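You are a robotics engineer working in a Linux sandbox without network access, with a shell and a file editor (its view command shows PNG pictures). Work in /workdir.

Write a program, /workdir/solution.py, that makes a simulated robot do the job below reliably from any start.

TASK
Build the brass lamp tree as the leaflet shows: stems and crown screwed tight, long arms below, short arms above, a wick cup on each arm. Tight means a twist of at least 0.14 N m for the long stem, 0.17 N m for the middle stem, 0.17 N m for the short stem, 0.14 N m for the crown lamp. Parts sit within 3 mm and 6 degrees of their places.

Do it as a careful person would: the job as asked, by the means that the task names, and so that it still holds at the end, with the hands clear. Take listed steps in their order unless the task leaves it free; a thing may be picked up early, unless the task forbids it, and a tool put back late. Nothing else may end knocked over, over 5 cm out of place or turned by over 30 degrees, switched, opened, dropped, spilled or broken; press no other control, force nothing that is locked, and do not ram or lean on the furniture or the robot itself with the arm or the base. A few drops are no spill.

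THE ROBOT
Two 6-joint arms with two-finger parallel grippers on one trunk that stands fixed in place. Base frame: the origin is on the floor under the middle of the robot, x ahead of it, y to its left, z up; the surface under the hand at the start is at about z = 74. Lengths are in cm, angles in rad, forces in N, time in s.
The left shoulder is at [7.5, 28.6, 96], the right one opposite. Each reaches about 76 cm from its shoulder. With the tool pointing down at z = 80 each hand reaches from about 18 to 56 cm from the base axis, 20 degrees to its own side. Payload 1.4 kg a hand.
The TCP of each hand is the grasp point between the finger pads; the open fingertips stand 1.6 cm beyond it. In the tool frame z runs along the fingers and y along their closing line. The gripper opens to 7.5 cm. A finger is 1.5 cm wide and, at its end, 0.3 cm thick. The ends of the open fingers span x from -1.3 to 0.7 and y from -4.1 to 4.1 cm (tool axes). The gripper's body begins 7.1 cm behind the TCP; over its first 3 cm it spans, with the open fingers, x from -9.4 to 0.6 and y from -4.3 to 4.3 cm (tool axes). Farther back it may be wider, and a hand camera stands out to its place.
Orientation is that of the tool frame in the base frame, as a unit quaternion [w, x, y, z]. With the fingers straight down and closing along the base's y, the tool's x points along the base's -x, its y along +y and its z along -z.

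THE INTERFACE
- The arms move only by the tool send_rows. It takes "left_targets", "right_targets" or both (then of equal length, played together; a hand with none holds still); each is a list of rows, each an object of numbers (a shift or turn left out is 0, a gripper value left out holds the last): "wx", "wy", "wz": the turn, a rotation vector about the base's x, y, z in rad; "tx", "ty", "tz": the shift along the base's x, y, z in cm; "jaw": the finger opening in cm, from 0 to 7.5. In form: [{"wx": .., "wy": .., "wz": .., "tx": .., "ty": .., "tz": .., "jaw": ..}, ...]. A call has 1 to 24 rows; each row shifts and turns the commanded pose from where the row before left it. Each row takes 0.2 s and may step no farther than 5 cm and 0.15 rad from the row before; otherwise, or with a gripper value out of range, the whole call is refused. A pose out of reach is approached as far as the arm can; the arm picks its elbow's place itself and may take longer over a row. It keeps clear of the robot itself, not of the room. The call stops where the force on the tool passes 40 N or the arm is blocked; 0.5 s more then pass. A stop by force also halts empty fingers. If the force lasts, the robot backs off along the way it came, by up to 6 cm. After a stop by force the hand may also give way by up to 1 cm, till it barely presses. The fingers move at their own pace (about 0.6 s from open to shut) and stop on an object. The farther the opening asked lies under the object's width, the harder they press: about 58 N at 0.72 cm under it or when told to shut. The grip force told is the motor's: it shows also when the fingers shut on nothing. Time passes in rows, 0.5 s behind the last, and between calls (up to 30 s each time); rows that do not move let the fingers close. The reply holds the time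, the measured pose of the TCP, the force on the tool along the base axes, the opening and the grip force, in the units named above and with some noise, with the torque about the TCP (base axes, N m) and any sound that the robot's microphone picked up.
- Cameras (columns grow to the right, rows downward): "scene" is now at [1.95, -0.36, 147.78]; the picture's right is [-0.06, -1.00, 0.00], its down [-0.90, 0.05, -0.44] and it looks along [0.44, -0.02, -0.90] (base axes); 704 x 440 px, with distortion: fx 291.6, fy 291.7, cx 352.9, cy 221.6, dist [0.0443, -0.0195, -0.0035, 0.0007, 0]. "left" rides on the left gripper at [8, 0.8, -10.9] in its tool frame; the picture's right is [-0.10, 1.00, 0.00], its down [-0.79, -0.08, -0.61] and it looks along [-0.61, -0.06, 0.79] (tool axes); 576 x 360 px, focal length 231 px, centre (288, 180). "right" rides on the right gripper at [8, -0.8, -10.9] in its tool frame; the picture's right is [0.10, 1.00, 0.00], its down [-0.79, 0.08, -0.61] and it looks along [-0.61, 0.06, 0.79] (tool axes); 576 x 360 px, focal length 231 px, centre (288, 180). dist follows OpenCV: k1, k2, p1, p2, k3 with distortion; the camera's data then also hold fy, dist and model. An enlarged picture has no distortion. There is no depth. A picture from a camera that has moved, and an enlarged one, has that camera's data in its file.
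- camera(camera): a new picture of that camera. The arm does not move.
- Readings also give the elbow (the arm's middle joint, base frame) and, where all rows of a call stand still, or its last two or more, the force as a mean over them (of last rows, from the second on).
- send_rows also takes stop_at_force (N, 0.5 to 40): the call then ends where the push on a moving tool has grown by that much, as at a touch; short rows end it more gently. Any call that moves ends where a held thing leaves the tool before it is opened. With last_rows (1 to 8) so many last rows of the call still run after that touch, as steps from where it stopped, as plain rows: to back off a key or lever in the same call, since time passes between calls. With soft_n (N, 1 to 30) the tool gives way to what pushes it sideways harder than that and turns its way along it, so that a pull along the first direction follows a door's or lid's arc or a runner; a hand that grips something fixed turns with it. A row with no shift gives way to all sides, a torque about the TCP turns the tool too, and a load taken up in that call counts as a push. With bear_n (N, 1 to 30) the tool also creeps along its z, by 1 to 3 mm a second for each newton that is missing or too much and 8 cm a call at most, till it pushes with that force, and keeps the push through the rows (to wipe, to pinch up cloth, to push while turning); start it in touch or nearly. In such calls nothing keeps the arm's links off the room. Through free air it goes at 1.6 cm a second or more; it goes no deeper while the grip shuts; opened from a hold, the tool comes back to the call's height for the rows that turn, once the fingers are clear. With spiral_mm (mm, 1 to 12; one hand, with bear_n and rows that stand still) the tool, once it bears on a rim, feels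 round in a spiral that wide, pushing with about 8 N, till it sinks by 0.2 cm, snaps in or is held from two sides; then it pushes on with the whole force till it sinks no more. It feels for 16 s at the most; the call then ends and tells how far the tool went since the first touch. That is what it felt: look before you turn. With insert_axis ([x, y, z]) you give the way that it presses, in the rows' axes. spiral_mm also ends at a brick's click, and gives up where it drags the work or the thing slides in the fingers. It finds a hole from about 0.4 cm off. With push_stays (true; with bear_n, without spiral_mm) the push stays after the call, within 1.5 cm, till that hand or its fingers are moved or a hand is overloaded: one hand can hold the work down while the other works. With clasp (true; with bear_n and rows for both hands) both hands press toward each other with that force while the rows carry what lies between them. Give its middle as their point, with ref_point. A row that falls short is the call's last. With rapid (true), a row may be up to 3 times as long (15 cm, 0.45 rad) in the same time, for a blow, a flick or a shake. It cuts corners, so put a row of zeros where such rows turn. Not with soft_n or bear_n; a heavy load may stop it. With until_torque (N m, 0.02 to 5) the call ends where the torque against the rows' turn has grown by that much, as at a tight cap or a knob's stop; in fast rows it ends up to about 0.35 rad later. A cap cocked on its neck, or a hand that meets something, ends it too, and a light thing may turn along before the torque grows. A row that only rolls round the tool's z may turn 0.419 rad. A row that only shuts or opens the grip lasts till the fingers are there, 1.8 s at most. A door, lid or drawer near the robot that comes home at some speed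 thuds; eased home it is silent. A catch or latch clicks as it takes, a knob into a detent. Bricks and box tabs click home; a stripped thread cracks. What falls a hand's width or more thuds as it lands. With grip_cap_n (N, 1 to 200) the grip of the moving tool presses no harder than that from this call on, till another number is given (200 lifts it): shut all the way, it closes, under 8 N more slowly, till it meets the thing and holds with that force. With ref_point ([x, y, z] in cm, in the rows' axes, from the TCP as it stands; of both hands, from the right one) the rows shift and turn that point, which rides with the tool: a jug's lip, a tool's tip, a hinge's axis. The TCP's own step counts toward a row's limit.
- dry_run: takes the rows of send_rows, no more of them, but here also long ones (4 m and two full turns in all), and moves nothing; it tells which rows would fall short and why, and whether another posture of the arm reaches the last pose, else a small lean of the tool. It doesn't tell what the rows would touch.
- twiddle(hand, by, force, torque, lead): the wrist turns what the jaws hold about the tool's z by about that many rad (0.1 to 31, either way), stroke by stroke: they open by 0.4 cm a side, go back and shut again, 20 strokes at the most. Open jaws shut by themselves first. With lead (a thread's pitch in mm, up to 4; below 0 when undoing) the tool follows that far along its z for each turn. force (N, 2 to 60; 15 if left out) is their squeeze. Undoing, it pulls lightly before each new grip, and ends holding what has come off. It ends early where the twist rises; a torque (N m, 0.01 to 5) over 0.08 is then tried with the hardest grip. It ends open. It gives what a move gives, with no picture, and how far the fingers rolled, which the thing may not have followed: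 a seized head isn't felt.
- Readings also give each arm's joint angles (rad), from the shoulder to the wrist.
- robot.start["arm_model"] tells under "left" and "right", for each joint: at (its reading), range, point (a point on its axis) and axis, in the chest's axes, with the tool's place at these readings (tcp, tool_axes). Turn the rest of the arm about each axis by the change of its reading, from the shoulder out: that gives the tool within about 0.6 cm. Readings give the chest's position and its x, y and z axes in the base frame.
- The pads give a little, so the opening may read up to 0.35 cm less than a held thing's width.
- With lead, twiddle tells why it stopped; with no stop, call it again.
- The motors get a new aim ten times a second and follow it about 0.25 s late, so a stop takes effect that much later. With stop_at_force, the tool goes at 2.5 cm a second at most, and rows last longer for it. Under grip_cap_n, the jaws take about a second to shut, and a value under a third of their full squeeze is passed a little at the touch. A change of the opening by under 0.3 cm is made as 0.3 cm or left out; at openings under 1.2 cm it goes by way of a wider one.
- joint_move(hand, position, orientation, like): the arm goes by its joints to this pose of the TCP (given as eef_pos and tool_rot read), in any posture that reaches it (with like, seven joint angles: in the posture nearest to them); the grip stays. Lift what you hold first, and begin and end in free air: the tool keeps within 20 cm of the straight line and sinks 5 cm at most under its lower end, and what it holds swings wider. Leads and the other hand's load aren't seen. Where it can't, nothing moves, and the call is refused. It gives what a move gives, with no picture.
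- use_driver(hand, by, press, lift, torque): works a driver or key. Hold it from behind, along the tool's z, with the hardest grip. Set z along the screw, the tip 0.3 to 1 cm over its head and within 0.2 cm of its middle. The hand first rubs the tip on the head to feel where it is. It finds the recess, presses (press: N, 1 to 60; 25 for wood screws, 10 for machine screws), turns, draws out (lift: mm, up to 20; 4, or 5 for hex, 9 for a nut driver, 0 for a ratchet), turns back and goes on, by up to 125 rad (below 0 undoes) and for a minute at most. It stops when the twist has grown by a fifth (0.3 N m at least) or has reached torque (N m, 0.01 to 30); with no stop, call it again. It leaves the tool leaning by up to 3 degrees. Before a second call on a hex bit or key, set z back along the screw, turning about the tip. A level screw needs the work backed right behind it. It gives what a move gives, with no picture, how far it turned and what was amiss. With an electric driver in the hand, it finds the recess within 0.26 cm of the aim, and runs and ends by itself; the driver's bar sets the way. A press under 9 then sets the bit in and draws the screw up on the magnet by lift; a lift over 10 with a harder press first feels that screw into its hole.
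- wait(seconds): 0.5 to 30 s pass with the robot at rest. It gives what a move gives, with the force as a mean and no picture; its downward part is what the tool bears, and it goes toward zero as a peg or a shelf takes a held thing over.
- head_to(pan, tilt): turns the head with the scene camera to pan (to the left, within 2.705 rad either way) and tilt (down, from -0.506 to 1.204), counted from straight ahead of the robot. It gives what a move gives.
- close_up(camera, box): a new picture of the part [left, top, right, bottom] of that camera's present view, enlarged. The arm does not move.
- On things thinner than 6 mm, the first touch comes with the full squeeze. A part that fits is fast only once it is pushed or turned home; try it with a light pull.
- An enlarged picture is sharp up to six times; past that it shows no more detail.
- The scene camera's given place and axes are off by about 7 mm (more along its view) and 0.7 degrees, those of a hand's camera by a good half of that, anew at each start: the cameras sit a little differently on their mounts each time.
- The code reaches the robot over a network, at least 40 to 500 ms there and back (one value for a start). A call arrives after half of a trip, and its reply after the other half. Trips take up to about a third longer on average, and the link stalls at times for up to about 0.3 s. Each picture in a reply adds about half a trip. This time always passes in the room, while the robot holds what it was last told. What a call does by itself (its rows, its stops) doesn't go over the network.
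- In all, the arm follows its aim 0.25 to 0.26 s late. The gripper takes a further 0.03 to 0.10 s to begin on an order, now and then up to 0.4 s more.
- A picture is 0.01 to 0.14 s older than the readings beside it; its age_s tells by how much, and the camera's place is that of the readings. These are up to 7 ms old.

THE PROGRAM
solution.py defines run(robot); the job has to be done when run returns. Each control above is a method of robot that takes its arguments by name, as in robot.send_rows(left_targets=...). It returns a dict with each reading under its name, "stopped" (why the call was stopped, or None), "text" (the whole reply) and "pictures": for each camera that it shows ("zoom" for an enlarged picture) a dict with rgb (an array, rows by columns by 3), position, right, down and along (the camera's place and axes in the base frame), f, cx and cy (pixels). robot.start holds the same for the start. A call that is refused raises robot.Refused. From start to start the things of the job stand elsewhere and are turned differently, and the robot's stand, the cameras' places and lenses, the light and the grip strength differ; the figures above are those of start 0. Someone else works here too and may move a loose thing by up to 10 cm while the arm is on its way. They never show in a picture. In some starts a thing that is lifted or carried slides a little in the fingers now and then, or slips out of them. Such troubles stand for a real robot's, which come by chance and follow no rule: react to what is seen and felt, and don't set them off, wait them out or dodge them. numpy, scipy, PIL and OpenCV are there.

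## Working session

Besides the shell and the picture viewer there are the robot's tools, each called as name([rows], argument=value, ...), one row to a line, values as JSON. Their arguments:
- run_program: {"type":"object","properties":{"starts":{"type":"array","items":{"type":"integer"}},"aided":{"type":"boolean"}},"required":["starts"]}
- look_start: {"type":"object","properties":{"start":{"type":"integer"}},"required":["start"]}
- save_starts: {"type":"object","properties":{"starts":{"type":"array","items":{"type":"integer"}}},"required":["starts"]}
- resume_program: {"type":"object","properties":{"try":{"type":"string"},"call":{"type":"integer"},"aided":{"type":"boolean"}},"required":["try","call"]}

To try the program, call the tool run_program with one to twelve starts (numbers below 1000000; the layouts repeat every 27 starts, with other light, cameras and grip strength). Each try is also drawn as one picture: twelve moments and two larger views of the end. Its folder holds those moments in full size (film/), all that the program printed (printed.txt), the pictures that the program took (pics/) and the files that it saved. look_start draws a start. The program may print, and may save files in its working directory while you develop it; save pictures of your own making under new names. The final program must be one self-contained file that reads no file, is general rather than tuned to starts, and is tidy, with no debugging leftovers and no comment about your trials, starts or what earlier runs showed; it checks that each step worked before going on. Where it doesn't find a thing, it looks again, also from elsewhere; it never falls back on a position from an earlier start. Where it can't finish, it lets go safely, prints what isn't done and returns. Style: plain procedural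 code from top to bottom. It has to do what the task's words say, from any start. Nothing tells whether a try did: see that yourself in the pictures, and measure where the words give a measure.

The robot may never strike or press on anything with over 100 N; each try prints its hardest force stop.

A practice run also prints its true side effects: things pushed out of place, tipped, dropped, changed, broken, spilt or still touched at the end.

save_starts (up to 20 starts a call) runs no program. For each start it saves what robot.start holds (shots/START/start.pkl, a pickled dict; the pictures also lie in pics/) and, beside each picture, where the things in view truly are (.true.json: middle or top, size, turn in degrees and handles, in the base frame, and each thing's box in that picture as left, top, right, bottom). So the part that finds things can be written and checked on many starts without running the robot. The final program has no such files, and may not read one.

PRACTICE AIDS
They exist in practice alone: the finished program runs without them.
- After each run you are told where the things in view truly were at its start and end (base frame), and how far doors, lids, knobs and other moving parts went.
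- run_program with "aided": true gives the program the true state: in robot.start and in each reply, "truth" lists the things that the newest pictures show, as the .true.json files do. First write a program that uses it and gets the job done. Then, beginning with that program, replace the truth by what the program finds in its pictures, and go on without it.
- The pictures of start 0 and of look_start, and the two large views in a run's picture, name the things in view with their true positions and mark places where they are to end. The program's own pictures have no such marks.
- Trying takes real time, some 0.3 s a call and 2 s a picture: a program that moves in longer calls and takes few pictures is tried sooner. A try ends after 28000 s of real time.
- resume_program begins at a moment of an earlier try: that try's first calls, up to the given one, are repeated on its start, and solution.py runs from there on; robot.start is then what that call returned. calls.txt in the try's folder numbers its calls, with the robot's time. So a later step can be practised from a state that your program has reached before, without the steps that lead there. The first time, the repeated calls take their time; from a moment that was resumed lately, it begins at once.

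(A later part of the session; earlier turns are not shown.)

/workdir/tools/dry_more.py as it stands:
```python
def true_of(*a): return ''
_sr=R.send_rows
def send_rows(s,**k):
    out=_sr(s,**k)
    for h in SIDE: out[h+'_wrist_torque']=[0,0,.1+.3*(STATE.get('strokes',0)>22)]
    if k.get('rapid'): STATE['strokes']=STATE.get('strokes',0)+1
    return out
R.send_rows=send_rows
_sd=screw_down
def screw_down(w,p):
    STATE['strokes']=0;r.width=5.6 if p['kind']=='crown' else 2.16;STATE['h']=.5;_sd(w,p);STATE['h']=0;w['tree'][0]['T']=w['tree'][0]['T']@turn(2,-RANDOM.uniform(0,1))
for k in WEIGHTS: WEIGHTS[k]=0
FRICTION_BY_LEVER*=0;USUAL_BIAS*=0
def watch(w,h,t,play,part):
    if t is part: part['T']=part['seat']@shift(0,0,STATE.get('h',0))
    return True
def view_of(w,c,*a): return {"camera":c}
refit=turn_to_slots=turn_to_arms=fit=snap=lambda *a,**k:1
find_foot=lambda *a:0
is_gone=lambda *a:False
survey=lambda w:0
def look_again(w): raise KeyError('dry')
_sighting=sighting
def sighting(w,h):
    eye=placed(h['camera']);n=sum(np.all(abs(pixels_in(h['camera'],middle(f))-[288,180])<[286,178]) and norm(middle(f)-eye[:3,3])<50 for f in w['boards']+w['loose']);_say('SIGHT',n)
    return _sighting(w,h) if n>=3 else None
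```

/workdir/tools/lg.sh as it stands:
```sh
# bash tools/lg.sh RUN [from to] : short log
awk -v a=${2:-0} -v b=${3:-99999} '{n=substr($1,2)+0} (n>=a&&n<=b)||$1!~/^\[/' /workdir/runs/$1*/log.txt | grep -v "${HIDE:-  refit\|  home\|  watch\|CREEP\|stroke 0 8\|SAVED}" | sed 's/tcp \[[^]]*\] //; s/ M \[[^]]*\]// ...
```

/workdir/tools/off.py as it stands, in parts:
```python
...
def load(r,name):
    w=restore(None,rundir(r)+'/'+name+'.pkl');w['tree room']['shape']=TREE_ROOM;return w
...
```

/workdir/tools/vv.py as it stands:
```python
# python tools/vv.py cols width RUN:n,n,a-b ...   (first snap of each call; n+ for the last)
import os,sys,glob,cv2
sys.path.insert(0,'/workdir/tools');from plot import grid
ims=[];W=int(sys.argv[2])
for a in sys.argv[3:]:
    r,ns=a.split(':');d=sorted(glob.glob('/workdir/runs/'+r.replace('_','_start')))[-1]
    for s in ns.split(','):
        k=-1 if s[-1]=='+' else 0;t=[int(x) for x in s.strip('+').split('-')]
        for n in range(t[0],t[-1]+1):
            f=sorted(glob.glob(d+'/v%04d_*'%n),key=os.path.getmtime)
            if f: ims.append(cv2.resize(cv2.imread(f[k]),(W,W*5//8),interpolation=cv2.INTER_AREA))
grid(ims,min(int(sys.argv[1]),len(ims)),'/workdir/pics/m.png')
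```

```bash
cd /workdir && cat > tools/ins.py <<'E'
import sys,glob,re,collections
c=collections.defaultdict(list)
for p in sys.argv[1:]:
  for f in sorted(glob.glob('/workdir/runs/'+p+'*/log.txt')):
    for blk in open(f).read().split('INSERT ')[1:]:
        kind=blk.split(' lean')[0];blk=re.split('SEAT|PICK',blk)[0];tr='TROUBLE' in blk;blk=blk.split('TROUBLE')[0]
        ws=re.findall(r'watch \d \S+ \[.*?\] \[(.*?)\]',blk.split(' over ')[0])
        if not ws: continue
        n=[float(x) for x in ws[-1].split()]
        c[(kind.split()[-1],''.join('Y' if x>45 else 'n' for x in n))].append('%d%s'%(blk.count(' down '),'T'*tr))
for k in sorted(c): print(k,len(c[k]),dict(collections.Counter(c[k])))
E
python tools/ins.py 030; cat src/20_solids.py | sed -n 60,157p | grep -n "def shape_distance" -A22; grep -n "def visible_edges" -A32 src/40_fit.py
```

```text
('arm', 'Y') 1 {'1': 1}
('arm', 'YY') 7 {'1': 5, '2': 1, '4': 1}
('arm', 'YYY') 16 {'1': 14, '2': 2}
('arm', 'YYn') 3 {'1': 2, '1T': 1}
('arm', 'Yn') 2 {'1': 2}
('arm', 'YnY') 2 {'1': 2}
('arm', 'n') 4 {'0T': 4}
('arm', 'nY') 5 {'1': 3, '6T': 1, '1T': 1}
('arm', 'nYY') 26 {'1': 24, '2': 2}
('arm', 'nn') 5 {'0T': 4, '3T': 1}
('arm', 'nnY') 18 {'2': 4, '1': 12, '4': 1, '1T': 1}
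('crown', 'YY') 3 {'1': 3}
('crown', 'YYY') 4 {'1': 4}
('crown', 'YnY') 3 {'1': 3}
('cup', 'Y') 3 {'1': 3}
('cup', 'YY') 4 {'1': 4}
('cup', 'YYY') 27 {'1': 26, '1T': 1}
('cup', 'Yn') 5 {'1': 4, '3': 1}
('cup', 'YnY') 14 {'1': 13, '2': 1}
('cup', 'Ynn') 1 {'1': 1}
('cup', 'nY') 2 {'1': 1, '1T': 1}
('hub', 'YY') 2 {'1': 2}
('hub', 'YYY') 10 {'1': 10}
('hub', 'Yn') 2 {'1': 2}
('hub', 'YnY') 8 {'1': 7, '2': 1}
('stem', 'YY') 12 {'1': 10, '3': 1, '2': 1}
('stem', 'YYY') 17 {'2': 4, '1': 9, '3': 2, '4': 2}
('stem', 'Yn') 4 {'1': 3, '2': 1}
37:def shape_distance(shape, points):
38-    if "balls" in shape:
39-        return (cdist(points, shape["balls"][:, :3]) - shape["balls"][:, 3]).min(1)
40-    return np.min([solid_distance(s, points) for s in shape["solids"]], 0)
41-
42-
43-def surface(shape):
44-    """Points on a shape's edges and turned flanks."""
45-    round_about = turn(2, np.arange(16) * np.pi / 8)
46-    return np.vstack([shape["edges"][:, :3]] + [
47-        solid["at"] + apply(round_about, np.insert(solid["flanks"][:, :2], 1, 0, 1)).reshape(-1, 3)
48-        for solid in shape["solids"] if "at" in solid])
49-
50-
51-def skin(shape):
52-    """Points of a shape's surface, a quarter of a centimetre apart."""
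53-    if "skin" not in shape:
54-        points = surface(shape)
55-        shape["skin"] = points[np.unique(np.round(points / 0.25), axis=0, return_index=True)[1]]
56-    return shape["skin"]
57-
58-
59-def contour(shape, eye):
66:def visible_edges(view, frame, others, most=420):
67-    """The contour of a frame's shape, as far as the view shows it."""
68-    T, eye = placed(frame), placed(view["camera"])[:3, 3]
69-    local_eye = apply(inverse(T), eye)
70-    points, tangents, outward = contour(frame["shape"], local_eye)
71-    room = apply(T, points)
72-    across_sight = norm(np.cross(tangents, unit(local_eye - points))) > 0.3
73-    keep = np.flatnonzero(in_picture(view, project(view, room)[0]) & across_sight)
74-    keep = keep[::1 + len(keep) // (2 * most)]
75-    keep = keep[~hidden_by(frame["shape"], points[keep], local_eye, -0.025)]
76-    keep = keep[~hidden_from(eye, room[keep], [o for o in others if o is not frame])]
77-    return points[keep], tangents[keep], outward[keep]
78-
79-
80-def edge_geometry(view, frame, edges):
81-    """Room points, pixels and picture normals of edges, and how a shift in the room moves them."""
82-    T, camera = placed(frame), placed(view["camera"])
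83-    relative = inverse(camera) @ T
84-    local = apply(relative, edges[0])
85-    plane = np.cross(local, edges[1] @ relative[:3, :3].T)
86-    plane[np.sum(plane * (edges[2] @ relative[:3, :3].T), 1) < 0] *= -1
87-    plane /= norm(plane[:, :2])[:, None] + 1e-12
88-    scale = view["f"] / np.maximum(local[:, 2:], 0.1)
89-    return apply(T, edges[0]), scale * local[:, :2] + view["centre"], plane[:, :2], scale * plane @ camera[:3, :3].T
90-
91-
92-def against_background(view, frame, edges, pixels, normals, others):
93-    """Which edges have something other than brass behind them."""
94-    cell = 0.07 * view["f"] / project(view, middle(frame))[1]
95-    beyond = pixels / cell + 2 * normals
96-    corner = beyond.min(0) - 1
97-    canvas = np.zeros((beyond.max(0) - corner + 2).astype(int)[::-1], np.uint8)
98-    coarse = dict(view, f=view["f"] / cell, centre=view["centre"] / cell)
```

```bash
cd /workdir && grep -n "^def hidden_by" -A34 src/20_solids.py src/40_fit.py | cut -d- -f3- ; grep -n "^def hidden_from" -A14 src/40_fit.py | cut -d- -f2-; grep -n "^def turn_to_slots" -A22 src/*.py | cut -d- -f3-; grep -n "^def fit" -A48 src/40_fit.py | cut -d- -f2-; cat tools/dry.py
```

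```text
src/20_solids.py:139:def hidden_by(shape, points, eye, margin):
    """Which points the shape, grown by margin, hides from the eye (all in its own frame)."""
    hidden = np.zeros(len(points), bool)
    sight = eye - points + 1e-9
    if "balls" in shape:
        balls = shape["balls"][norm(shape["balls"][:, :3] - eye) > shape["balls"][:, 3] + 4]
        along = unit(sight) @ (eye - balls[:, :3]).T
        grazed = norm(eye - balls[:, :3]) ** 2 - along ** 2 < (balls[:, 3] * 1.1 + margin + 0.05) ** 2
        return np.any(grazed & (along > 0) & (along < norm(sight)[:, None] + 0.1), 1)
    for solid in shape["solids"]:
        a, b = (solid["box"][0] - margin - points) / sight, (solid["box"][1] + margin - points) / sight
        enter, leave = np.maximum(np.minimum(a, b).max(1), 0), np.minimum(np.maximum(a, b).min(1), 1)
        i = np.flatnonzero((enter < leave) & ~hidden)
        if len(i):
            steps = enter[i, None] + (leave - enter)[i, None] * np.linspace(0.02, 0.98, 20) ** 1.3
            hidden[i] = solid_distance(solid, points[i, None] + steps[..., None] * sight[i, None]).min(1) < margin
    return hidden


52:def hidden_from(eye, points, frames, margin=0.08):
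    hidden = np.zeros(len(points), bool)
    if not len(points):
        return hidden
    centre = points.mean(0)
    reach, sight = norm(points - centre).max(), unit(eye - centre)
    for frame in frames:
        offset = middle(frame) - centre
        if norm(offset - sight * max(offset @ sight, 0)) < reach + frame["shape"]["radius"]:
            back = inverse(placed(frame))
            hidden[~hidden] = hidden_by(frame["shape"], apply(back, points[~hidden]), apply(back, eye), margin)
    return hidden


def visible_edges(view, frame, others, most=420):
src/50_find.py:165:def turn_to_slots(views, hub, others):
    """Turns a hub about its axis until its slots lie on the dark places of its face."""
    angles = np.arange(120) * np.pi / 60
    period = 120 // SLOTS[hub["kind"]]
    darkness = np.zeros(120)
    for view in views:
        eye = placed(view["camera"])[:3, 3]
        face = HUB_HEIGHT * (apply(inverse(placed(hub)), eye)[2] > 0)
        ring = apply(placed(hub) @ turn(2, angles), [(SLOT_RADIUS + d, 0, face) for d in (-0.2, 0, 0.2)])
        pixels = project(view, ring)[0]
        covered = hidden_from(eye, ring.reshape(-1, 3), [o for o in others if o is not hub]).reshape(120, 3)
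        seen = in_picture(view, pixels) & ~covered
        if seen.sum() > 30:
            red = colours_at(view, pixels, 1)[..., 0]
            darkness += np.sum(seen * np.clip(0.55 - red / (np.percentile(red[seen], 70) + 1), -0.15, 0.3), 1)
    folded = darkness.reshape(-1, period).sum(0)
    best = np.argmax(sum(np.roll(folded, k) * (5 - abs(k)) for k in range(-4, 5)))
    hub["T"] = hub["T"] @ turn(2, wrap(angles[best], angles[period]))


def identify(view, small, evidence, pixels, kinds, boards, others):
    """The thing that a patch of brass shows, or None."""
    best = (0, {"quality": 0})
161:def fit(pairs, beliefs, others=(), spreads=(0.2, 0.1, 0.05, 0.02)):
    """Moves the freed frames until the shapes lie on the pictures' edges.

    pairs are (view, frame); spreads are the search widths in cm, pass by pass. Returns for each pair the
    share of its visible contour that met an edge and the number of its points, and the poses' covariance.
    """
    index = {id(frame): 6 * k for k, (frame, _, _) in enumerate(beliefs)}
    size = 6 * len(beliefs)
    for spread in spreads:
        terms = []
        for k, (view, frame) in enumerate(pairs):
            edges = visible_edges(view, frame, others)
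            if len(edges[0]) >= 6:
                _, pixels, normals, gain = edge_geometry(view, frame, edges)
                width = max(0.8, spread * np.median(norm(gain)))
                is_rim = against_background(view, frame, edges, pixels, normals, others)
                terms.append((k, edges, pixels, width, *edge_candidates(view, pixels, normals, is_rim, width)))
        shares, counts = np.zeros(len(pairs)), np.zeros(len(pairs))
        for narrowing in (1.0, 0.8, 0.6):
            hessian, gradient = np.zeros((size, size)), np.zeros(size)
            for frame, expected, information in beliefs:
                part = slice(index[id(frame)], index[id(frame)] + 6)
                hessian[part, part] += information
                gradient[part] += information @ difference(expected, frame["T"])
            for k, edges, first_pixels, width, offsets, strengths in terms:
                view, frame = pairs[k]
                points, pixels, normals, gain = edge_geometry(view, frame, edges)
                errors = offsets - np.sum((pixels - first_pixels) * normals, 1)[:, None]
                odds = strengths ** 2 * np.exp(-0.5 * (errors / max(width * narrowing, 0.7)) ** 2)
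                total = odds.sum(1)
                trust = total / (total + 0.03)
                shares[k], counts[k] = trust.mean(), len(trust)
                error = (odds * errors).sum(1) / (total + 1e-9)
                scale = np.median(norm(gain))
                weight = trust / max(width * 0.7, 1.0, 0.035 * scale) ** 2 / max(1, len(trust) / 120)
                blocks, columns = [], []
                moving, watching = lineage(frame), lineage(view["camera"])
                for sign, chain, shared in ((1, moving, watching), (-1, watching, moving)):
                    for link in chain:
                        if id(link) in index and not any(link is s for s in shared):
                            axes = np.eye(3) if link.get("parent") is None else placed(link["parent"])[:3, :3]
                            lever = np.cross(points - placed(link)[:3, 3], gain)
                            blocks += [sign * gain @ axes, sign * lever @ axes]
                            columns += range(index[id(link)], index[id(link)] + 6)
                if blocks:
                    J = np.hstack(blocks)
                    rim = weight * (norm(edges[2]) > 0)  # a silhouette may look a little too wide all round
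                    weighted = J.T * weight - np.outer(J.T @ rim, rim) / (rim.sum() + (0.02 * scale) ** -2)
                    hessian[np.ix_(columns, columns)] += weighted @ J
# kinematic dry run of solution.py with perfect vision: python tools/dry.py layout...
import pickle,sys,os,time
os.makedirs('/tmp/dry',exist_ok=True);os.chdir('/tmp/dry');exec(compile(open('/tmp/dry_solution.py').read(),'/tmp/dry_solution.py','exec'))
LAY=pickle.load(open('/workdir/cache/layouts','rb'))
class R:
    class Refused(Exception): pass
    def __init__(s):
        s.start=pickle.load(open('/workdir/shots/0/start.pkl','rb'));s.T={h:forward(SHOULDERS[h],read_joints(s.start,h)) for h in SIDE};s.t=0
        s.q={h:read_joints(s.start,h) for h in SIDE};s.jaw={h:7.5 for h in SIDE};s.width=0
    def rep(s):
        r=dict(s.start,stopped=None,clock=s.t,text='')
        for h in SIDE:
            q=s.q[h];T=forward(SHOULDERS[h],q);k=SIDE[h];r[h+'_joint angles']=[-k*q[0],q[1],0,q[2],q[3],k*q[4]+np.pi/2,-k*q[5]];r[h+'_eef_pos']=T[:3,3];r[h+'_tool_rot']=np.roll(Rotation.from_matrix(T[:3,:3]).as_quat(),1);r[h+'_gripper_width']=s.jaw[h]
        r['pictures']=dict(r['pictures'],zoom=r['pictures']['scene']);return r
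    def send_rows(s,**k):
        s.t+=.8
        for h in SIDE:
            for w in k.get(h+'_targets',[]):
                d=np.array([w.get(a,0) for a in('tx','ty','tz','wx','wy','wz')]);m=3 if k.get('rapid') else 1;assert norm(d[:3])<5*m and norm(d[3:])<.15*m,d;s.T[h]=nudged(s.T[h],d);s.t+=.2
                a=joints_for(SHOULDERS[h],s.T[h]);s.q[h]=np.clip(s.q[h],a-FRICTION,a+FRICTION)
                if 'jaw' in w: s.jaw[h]=w['jaw'] or s.width;s.t+=.5
        return s.rep()
    def __getattr__(s,n): return lambda **k:s.rep()
def first_survey(w):
    for k in('boards','loose'): w[k]=[make_thing(a,b.copy()) for a,b in lay[k]]
    w['scene']['T']=lay['scene']
def note_table(w,v): w['table']=lay['table'];w['fixtures']=[leaflet_frame(lay['edge'])]
def sighting(w,h): return dict(read=h['q']-h['offset'],T=h['T'],covariance=np.eye(6)*1e-6)
find_mount=adjust_all=look_at=look_at_held=watch=lambda *a,**k:True
_pick=pick
def pick(w,p): r.width=p["width"];return _pick(w,p)
_say=say;OUT=sys.stdout
def say(*a):
    if not str(a[0]).startswith('  '): _say(*a)
def save(*a): pass
if os.path.exists('/workdir/tools/dry_more.py'): exec(open('/workdir/tools/dry_more.py').read())
for n in sys.argv[1:]:
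    lay=LAY[int(n)];r=R();STATE['n']=0;print('=== layout',n);run(r)
```

```bash
cd /workdir && export HIDE='CREEP\|SAVED\|restate\|refit cam' W=140; bash tools/lg.sh 030_start56 895 915;  bash tools/lg.sh 030_start56 1060 1080; bash tools/lg.sh 030_start62 706 725; bash tools/lg.sh 030_start54 1320 1334; grep "TROUBLE" runs/030_start58*/log.txt runs/030_start63*/log.txt | cut -d: -f2- | cut -c1-90
```

```text
[897 1771s] refit right 0.88 [ 0.3 0.9 -0.8] [ 4. -1. -1.]
[899 1771s] thing long arm 3 0.78 first 0.79 n 1 [ 0.2 -0.1 -0.2] [-8. 29. -5.]
[899 1771s] watch 3 0.82 [0.82 0.83 0.76] [ 31. 251. 314.]
[899 1771s] SEAT long arm [ 0. 0.1 -0.2] [-7. 36. -2.]
[899 1771s] PICK the short arm right [ 42.3 -24.1 75.1] up 0.96 w 0.50 lean 4 cost 0.01
[902 1780s] thing short arm 1 0.87 first 0.88 n 1 [ 0.1 -1.1 -0.3] [-9. -1. -3.]
[903 1782s] home 1 [ 0.8 -0.1 -11.5] -> [ 0.7 -1.2 -0.1] [-6. -7. -3.]
[904 1782s] thing short arm 1 0.87 first 0.88 n 1 [-0.3 1.1 0. ] [ 2. -0. 2.]
[905 1784s] home 1 [ 0.5 -0.2 -12.1] -> [ 0.4 -0.3 -0.5] [-7. -3. -0.]
[909 1790s] home 3 [ 1. -0.8 -1.5] -> [-0.6 -0.4 0. ] [-4. 5. -1.]
[910 1792s] jaw 0.41
[911 1795s] home 0 [0.6 0.2 0.8] -> [0.6 0.2 0.8] [ 0. -1. 1.]
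[912 1795s] thing short arm 1 0.91 first 0.92 n 1 [-0.4 0.1 -0.6] [ 2. -2. -2.]
[913 1800s] TROUBLE the left arm does not follow
[1060 2025s] thing short arm 3 0.76 first 0.77 n 1 [ 0.4 -0. 0.2] [ 8. 32. -6.]
[1060 2025s] watch 3 0.81 [0.81 0.8 0.72] [164. 199. 242.]
[1060 2025s] SEAT short arm [ 0. -0.1 0.2] [ 9. 40. -3.]
[1060 2025s] PICK the short arm right [ 63.4 -48.7 75.2] up 0.97 w 0.59 lean 51 cost 2.27
[1062 2036s] NOPATH 1
[1065 2042s] thing short arm 1 0.84 first 0.84 n 1 [0.6 0.2 0.5] [-29. -7. 3.]
[1066 2045s] home 1 [-1.4 0.5 -7.8] -> [ 2.1 -0.3 2.2] [-2. -4. 2.]
[1067 2045s] thing short arm 1 0.82 first 0.83 n 1 [0.9 1.7 0.5] [-6. -2. -2.]
[1068 2047s] home 1 [ 1.6 -1.7 -8.9] -> [1.6 0.6 1.3] [ 1. -6. 5.]
[1071 2052s] home 2 [-0.1 -0.5 -1.2] -> [-0.2 -0.7 0.1] [ 1. 8. -3.]
[1072 2054s] jaw 0.0
[1072 2054s] TROUBLE the fingers missed the short arm
[1076 2061s] NOPATH 1
[706 1452s] thing long arm 3 0.80 first 0.81 n 1 [-0.1 -0.1 -0.2] [22. 22. -8.]
[706 1452s] watch 3 0.82 [0. 0.85 0.78] [ 0. 230. 321.]
[706 1452s] SEAT long arm [ 0. -0. -0.3] [-16. 31. -0.]
[706 1452s] PICK the long arm right [66.3 -1.5 75.4] up 0.99 w 0.59 lean 41 cost 2.57
[708 1461s] NOPATH 1
[711 1466s] thing long arm 1 0.81 first 0.84 n 1 [ 2.5 -3.2 -0.2] [-13. -2. -9.]
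[713 1470s] home 2 [ 1.8 2.2 -3.7] -> [-1.5 0.6 -2.8] [-3. 3. 4.]
[714 1470s] thing long arm 1 0.82 first 0.84 n 1 [-1.4 2.8 0.6] [0. 2. 5.]
[717 1475s] home 3 [ -2.3 4.6 -14.1] -> [ 0.5 0.6 -0.3] [ 1. -2. 2.]
[722 1483s] home 4 [2.5 1.7 2.9] -> [3.6 2.5 6.9] [ 1. -14. -2.]
[723 1484s] jaw 0.0
[723 1484s] TROUBLE the fingers missed the long arm
[1322 2072s] thing short arm 1 0.77 first 0.79 n 1 [ 1.5 -1.7 -1.1] [10. 4. -6.]
[1324 2075s] home 2 [ 3. 2.2 -8.9] -> [-0.8 -0.7 -1.1] [-4. 5. -3.]
[1325 2075s] thing short arm 1 0.75 first 0.78 n 1 [1.3 0.8 2.5] [-4. -2. -3.]
[1327 2078s] home 2 [ 1.4 2.3 -10.1] -> [-0.5 0.8 -0.2] [-5. -1. 4.]
[1332 2084s] home 4 [-0.6 1.5 -0.1] -> [-1.2 0.7 -1.2] [-6. 1. -5.]
[1333 2086s] jaw 0.0
[1333 2086s] TROUBLE the fingers missed the short arm
[557 1097s] TROUBLE the long arm slipped
[740 1382s] TROUBLE the long arm slipped
[753 1406s] TROUBLE the long arm did not stay as it was set down
[1113 1990s] TROUBLE the short arm slipped
[1330 2316s] TROUBLE the short arm does not go in
[1469 2568s] TROUBLE the long arm is not where it was
[1554 2704s] TROUBLE the right arm does not follow
[1645 2860s] TROUBLE the long arm is not where it was
[696 1294s] TROUBLE the long arm is not in its place
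[709 1320s] TROUBLE the long arm did not stay as it was set down
[913 1644s] TROUBLE the short arm slipped
[975 1737s] TROUBLE the right arm was stopped: stopped in row 8 (right hand): the held thi
[1463 2607s] TROUBLE the cup slipped
[1570 2793s] TROUBLE the short arm is not where it was
[1693 3018s] TROUBLE the short arm is not where it was
```

```bash
cd /workdir && python - <<'E'
import pickle,glob,numpy as np
np.set_printoptions(precision=2,suppress=True)
for r,n in (('56',913),('58',1554)):
    M=pickle.load(open(glob.glob('runs/030_start%s*/moves.pkl'%r)[0],'rb'))
    for m in M:
        if abs(m['n']-n)<6 or (m['side']=='left' and abs(m['n']-n)<60): print(r,m['n'],m['side'],m['q0'],m['goal'],m['q'])
E
grep "^ *91[2-5] " runs/030_start56*/calls.txt | cut -c1-200; grep "^ *155[2-5] " runs/030_start58*/calls.txt | cut -c1-200; export HIDE='CREEP\|SAVED\|restate\|refit\|  home\|NOPATH' W=150; bash tools/lg.sh 030_start58 1340 1470 | head -50
```

```text
56 866 left [ 1.5  -0.01  1.55  1.31 -0.    0.  ] [ 0.09  0.45  2.08  1.4  -1.3   0.16] [ 0.08  0.52  2.03  1.46 -1.3   0.26]
56 908 right [ 0.15  0.77  1.65  0.81 -0.    0.05] [0.15 0.77 1.65 0.81 0.   0.05] [0.15 0.77 1.65 0.8  0.   0.05]
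56 909 right [0.15 0.77 1.65 0.8  0.   0.05] [0.15 0.77 1.65 0.81 0.   0.05] [0.15 0.77 1.65 0.81 0.01 0.05]
56 911 right [0.15 0.77 1.65 0.8  0.01 0.05] [0.15 0.7  1.61 0.91 0.01 0.05] [0.15 0.7  1.61 0.9  0.01 0.05]
56 915 right [0.15 0.7  1.61 0.91 0.01 0.05] [0.15 0.63 1.55 1.04 0.01 0.05] [0.15 0.64 1.55 1.03 0.01 0.05]
56 917 right [0.15 0.64 1.55 1.03 0.01 0.05] [-0.06  0.62  1.73  0.83  0.04  1.04] [-0.06  0.62  1.73  0.83  0.04  1.03]
56 928 left [ 0.11  0.21  2.33  0.66 -1.45 -1.98] [1.5  0.   1.55 1.3  0.   0.  ] [ 1.5   0.02  1.56  1.3  -0.01 -0.02]
912 1795.6 s close_up
913 1799.7 s send_rows
914 1801.2 s wait
915 1803.4 s send_rows
1552 2693.8 s close_up
1553 2699.7 s send_rows
1554 2704.5 s send_rows
1555 2705.8 s wait
 0. 0. 0. 0. 0. 0. 0. 0. 0. 0. 0. 0. 0.]
 0.01 0.03 0.04 0.01 0.02 0.04 0. 0. 0. 0. 0. 0. 0. 0. 0. 0. 0. 0. 0. 0.01 0. 0.01 0.01 0.01 0.01 0.02 0.01 0.03 0.02 0.02 0.03 0.04 0. 0. 0. 0. 0. 0.
 0. ]
[1343 2339s] thing short arm 1 0.71 first 0.67 n 2 [ 1.4 -2.4 -0.8] [ -8. -13. -10.]
[1358 2348s] FOOT [0.71 0.71] [ 0.1 0.5 -0. ]
[1363 2363s] FOOT [0.83 0.83] [-0. 0.1 0. ]
[1363 2363s] arms [0. 0. 0. 0. 0. 0. 0.31 0.28 0.32 0.26 0.19 0.12 0.1 0.07 0.04 0. 0. 0. 0. 0. ]
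[1364 2363s] HUB four-slot hub yaw 63.5 []
[1365 2363s] HUB three-slot hub yaw 148.7 []
[1365 2363s] gone? long arm [ 37. -32. 86.] [0. 0.22] [ 0. 149.]
[1365 2363s] gone? long arm [ 39. -40. 86.] [0. 0.02] [ 0. 214.]
[1365 2363s] gone? long arm [ 29. -35. 86.] [0.36 0.2 ] [107. 277.]
[1365 2363s] gone? long arm [ 32. -42. 86.] [0. 0.25] [ 0. 255.]
[1372 2375s] thing long arm 2 0.04 first 0.05 n 3 [0. 0. 0.] [0. 0. 0.]
[1372 2375s] watch 2 0.34 [0.06 0. ] [285. 0.]
[1376 2381s] thing long arm 2 0.09 first 0.10 n 3 [0. 0. 0.] [0. 0. 0.]
[1376 2381s] watch 2 0.41 [0.1 0. ] [307. 0.]
[1384 2400s] thing long arm 1 0.04 first 0.05 n 3 [0. 0. 0.] [0. 0. 0.]
[1384 2400s] watch 1 0.39 [0.05] [286.]
[1389 2408s] thing long arm 1 0.16 first 0.05 n 3 [0. 0. 0.] [0. 0. 0.]
[1389 2408s] watch 1 0.33 [0.05] [289.]
[1393 2414s] thing long arm 1 0.03 first 0.06 n 3 [0. 0. 0.] [0. 0. 0.]
[1393 2414s] watch 1 0.32 [0.06] [282.]
[1400 2427s] thing long arm 3 0.16 first 0.15 n 4 [0. 0. 0.] [0. 0. 0.]
[1400 2427s] watch 3 0.48 [0.16 0.09 0.21] [280. 267. 305.]
[1405 2435s] thing long arm 3 0.11 first 0.12 n 4 [0. 0. 0.] [0. 0. 0.]
[1405 2435s] watch 3 0.44 [0.02 0.12 0.22] [284. 267. 303.]
[1411 2444s] thing short arm 3 0.08 first 0.10 n 4 [0. 0. 0.] [0. 0. 0.]
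[1411 2444s] watch 3 0.43 [0.03 0.1 0.18] [239. 203. 272.]
[1415 2450s] thing short arm 3 0.09 first 0.12 n 4 [0. 0. 0.] [0. 0. 0.]
[1415 2450s] watch 3 0.41 [0.02 0.12 0.2 ] [254. 172. 273.]
[1421 2463s] thing short arm 2 0.13 first 0.14 n 3 [0. 0. 0.] [0. 0. 0.]
[1421 2463s] watch 2 0.41 [0.07 0.21] [249. 273.]
[1439 2481s] gone? short arm [ 39. -50. 75.] [0.44] [199.]
[1439 2481s] gone? short arm [ 46. -44. 75.] [0.47] [204.]
[1439 2481s] SURVEY ['long arm', 'short arm'] [('long arm', ([ 34., -47., 76.]), (0.67)), ('long arm', ([ 45., -40., 76.]), (0.69)), ('long arm', ([ 3
[1442 2494s] closer long arm [ 33.5 -46.6 75.7] 0.67 [0. 0.49] [207. 278.] low 74.00
[1444 2497s] closer long arm [ 39. -50.1 75.9] 0.66 [0. 0.5] [206. 221.] low 73.99
[1444 2497s] closer long arm [ 42.6 -49.8 75.7] 0.80 [0. 0.69] [314. 97.] low 74.00
[1446 2500s] closer long arm [ 38.6 -40.8 79.8] 0.56 [0.3 0. ] [210. 0.] low 76.19
[1446 2500s] closer long arm [ 44.9 -40.2 75.9] 0.69 [0. 0.52] [291. 272.] low 74.01
[1446 2500s] closer long arm [ 45.7 -43.5 76.8] 0.67 [0. 0.54] [290. 232.] low 74.00
[1450 2514s] closer short arm [41.1 -8.2 75.2] 0.88 [0.9 0.86] [222. 260.] low 73.97
[1450 2514s] closer short arm [41.1 -8.2 75.2] 0.91 [0.89 0.86] [222. 260.] low 73.97
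[1454 2527s] closer long arm [ 39. -50.1 75.9] 0.66 [0. 0.5] [183. 222.] low 73.99
[1454 2527s] closer long arm [ 42.6 -49.8 75.7] 0.80 [0. 0.7] [327. 98.] low 74.00
[1457 2531s] closer long arm [ 33.5 -46.6 75.7] 0.67 [0. 0.5] [247. 278.] low 73.99
[1465 2555s] closer long arm [ 33.6 -46.7 75.5] 0.67 [0.02 0.51] [321. 266.] low 73.96
[1465 2555s] closer long arm [ 39. -50.1 75.9] 0.66 [0. 0.5] [193. 221.] low 73.99
[1465 2555s] closer long arm [ 42.7 -49.8 75.7] 0.80 [0. 0.69] [320. 98.] low 74.00Traceback (most recent call last):
  File "<stdin>", line 4, in <module>
IndexError: list index out of range
```

```bash
cd /workdir && python tools/vv.py 3 480 030_56:1067,1100-1112+ 030_62:714 030_54:1325 030_58:1469 030_63:1570
```

```text
(no output)
```

View /workdir/pics/m.png

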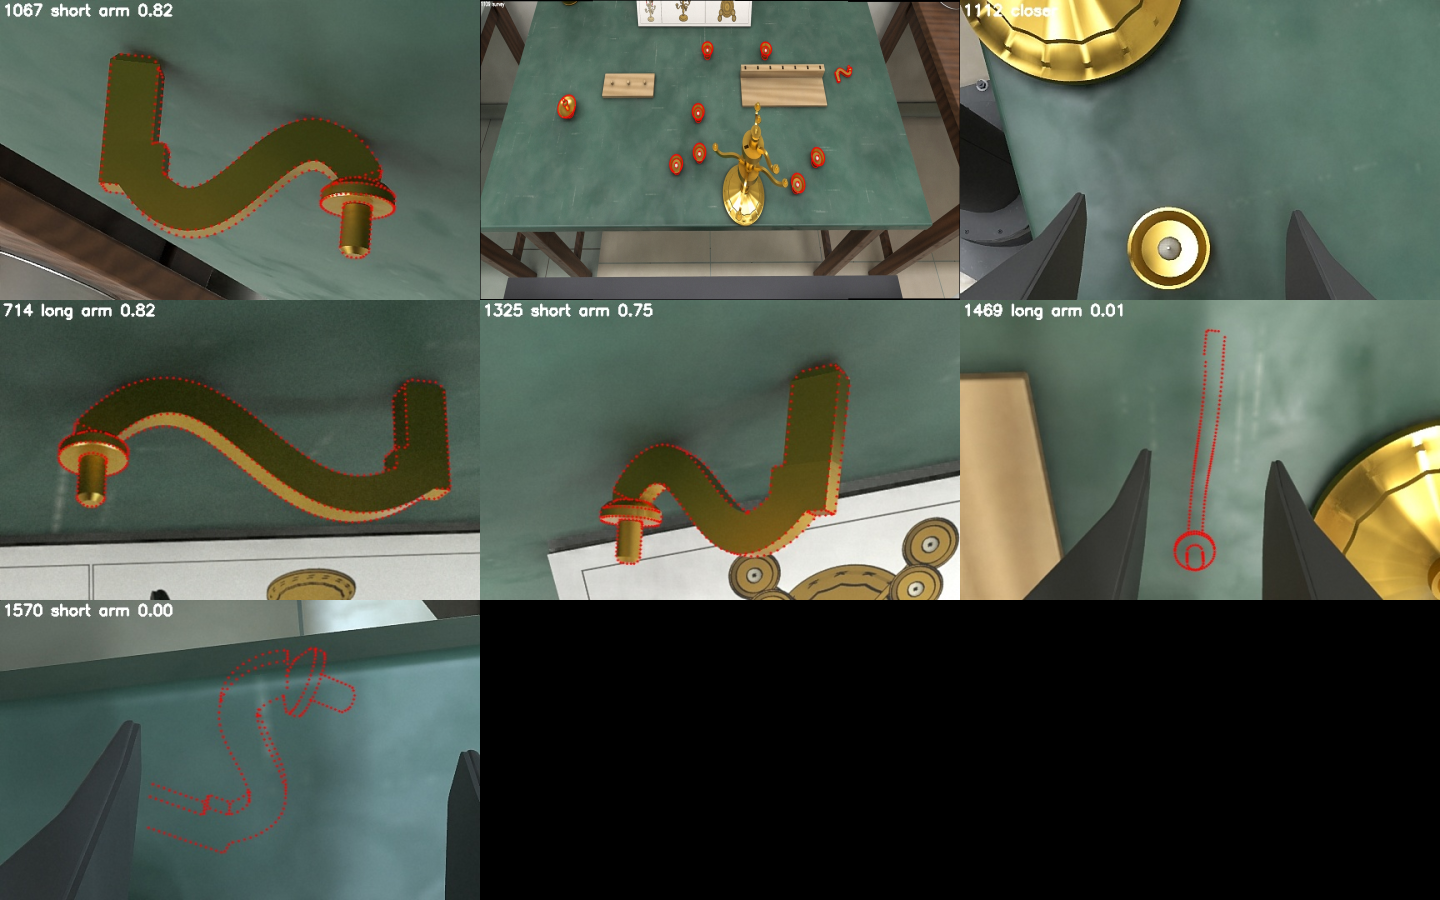

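```bash
cd /workdir && export HIDE='CREEP\|SAVED\|restate\|refit cam' W=120; bash tools/lg.sh 030_start58 728 753;  bash tools/lg.sh 030_start63 697 709; echo; HIDE='CREEP\|SAVED\|restate\|refit\|home\|thing' bash tools/lg.sh 030_start65 255 345 | cut -c1-100
```

```text
[728 1357s] jaw 0.44
[729 1359s] home 0 [0.8 0.4 0.7] -> [0.8 0.4 0.7] [ 5. -8. -0.]
[730 1359s] thing long arm 1 0.73 first 0.74 n 1 [-1. 0.1 -0.5] [11. -6. 1.]
[733 1367s] INSERT long arm lean 17
[736 1376s] NOPATH 1
[739 1382s] refit right 0.76 [0.7 1.2 0. ] [-8. 3. 2.]
[740 1382s] thing long arm 2 0.26 first 0.00 n 35 [0. 0. 0.] [0. 0. 0.]
[740 1382s] watch 2 0.80 [0. 0.] [0. 0.]
[740 1382s] TROUBLE the long arm slipped
[743 1389s] SET DOWN [ 43.8 -11.7 75.8] up 0.99
[743 1389s] NOPATH 1
[746 1394s] thing long arm 1 0.78 first 0.56 n 4 [-2.9 0. -8.3] [-53. 212. -30.]
[749 1400s] home 2 [ 2. 3.4 -3.5] -> [ 3. 2.6 -1.4] [ 13. -10. 2.]
[753 1406s] thing long arm 1 0.03 first 0.01 n 3 [0. 0. 0.] [0. 0. 0.]
[753 1406s] TROUBLE the long arm did not stay as it was set down
 0. 0. 0. 0. 0. 0. 0. 0. 0. 0. 0. 0. 0.]
 0.01 0.03 0.04 0.01 0.02 0.04 0. 0. 0. 0. 0. 0. 0. 0. 0. 0. 0. 0. 0. 0.01 0. 0.01 0.01 0.01 0.01 0.02 0.01 0.03 0.02 0.
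 0. ]
[699 1301s] SET DOWN [ 36.1 -32.5 75.8] up 0.99
[703 1309s] thing long arm 1 0.83 first 0.88 n 1 [-0.6 -1.3 -0. ] [ 7. 143. 2.]
[705 1314s] home 1 [ 1.4 -5.3 -1.7] -> [ 2.4 -2.9 1.6] [ -6. -11. -4.]
[709 1320s] thing long arm 1 0.06 first 0.09 n 3 [0. 0. 0.] [0. 0. 0.]
[709 1320s] TROUBLE the long arm did not stay as it was set down
 0. 0. 0. 0. 0. 0. 0. 0. 0. 0. 0. 0. 0.]

[255 464s] down [ 0.2 0.5 -5.7] [6. 3. 0.] jaw 2.27 F [0.0, 1.0, 1.6]
[256 465s] pushed [-0.4 0. -6.1] [ 7. -4. -4.] jaw 2.27 F [0.6, 3.7, 3.7]
[259 465s] watch 2 0.80 [0.74 0.81] [211. 217.]
[259 465s] seen [-0.2 -0.2 -5. ] [ 0. -2. -5.] jaw 2.27 F [0.6, 3.7, 3.7]
[264 470s] watch 2 0.81 [0.72 0.79] [237. 200.]
[264 470s] SEAT middle stem [-0.1 -0.2 4.8] [ 1. -1. -5.]
[270 482s] watch 2 0.82 [0.75 0.76] [215. 111.]
[270 482s] SEAT middle stem [-0.1 -0.4 4.7] [ 1. -2. -5.]
[273 494s] stroke 0 84 0.00 2.11 0.09 29.0 
[276 507s] stroke 0 84 0.08 2.07 0.1 27.0 
[279 519s] stroke 0 84 0.17 2.11 0.09 28.0 
[282 532s] stroke 0 84 0.25 2.11 0.14 33.0 
[285 545s] stroke 0 83 0.33 2.07 0.08 41.0 
[287 552s] stroke 0 6 0.42 2.11 0.1 27.0 
[288 554s] stroke 6 12 0.42 2.11 0.12 22.0 
[289 556s] stroke 12 18 0.43 2.11 0.13 34.0 
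[290 558s] stroke 18 24 0.43 2.11 0.1 36.0 
[291 560s] stroke 24 30 0.44 2.11 0.1 36.0 
[292 562s] stroke 30 36 0.45 2.11 0.07 26.0 
[293 563s] stroke 36 42 0.45 2.11 0.08 30.0 
[294 565s] stroke 42 48 0.46 2.11 0.12 24.0 
[295 567s] stroke 48 54 0.46 2.11 0.12 24.0 
[296 569s] stroke 54 60 0.47 2.11 0.08 29.0 
[297 571s] stroke 60 66 0.47 2.11 0.1 24.0 
[298 573s] stroke 66 72 0.47 2.11 0.11 32.0 
[299 575s] stroke 72 78 0.47 2.11 0.11 29.0 
[300 577s] stroke 78 84 0.47 2.11 0.12 31.0 
[303 584s] stroke 0 6 0.47 2.08 0.46 59.0 []
[305 586s] stroke 6 8 0.47 2.08 0.64 70.0 []
[311 595s] FOOT [0.68 0.68] [ 0.3 -0.7 -0. ]
[312 595s] HUB four-slot hub yaw -165.8 []
[315 595s] watch 2 0.85 [0.83 0. ] [231. 0.]
[315 595s] SEAT middle stem [0.1 1.1 2. ] [-10. 2. 0.]
[335 615s] FOOT [0.76 0.76] [-0. -0.5 -0. ]
[340 627s] FOOT [0.73 0.73 0.14] [0. 0.2 0. ]
[341 627s] HUB four-slot hub yaw -166.2 []
 0.43 0.51 0.29 0.24 0.2 0.09 0.21 0.25 0.24 0.24 0.21 0.19 0.13 0.18 0.1 0.06 0.03 0.05 0.15 0.33 0
 0.32]
```

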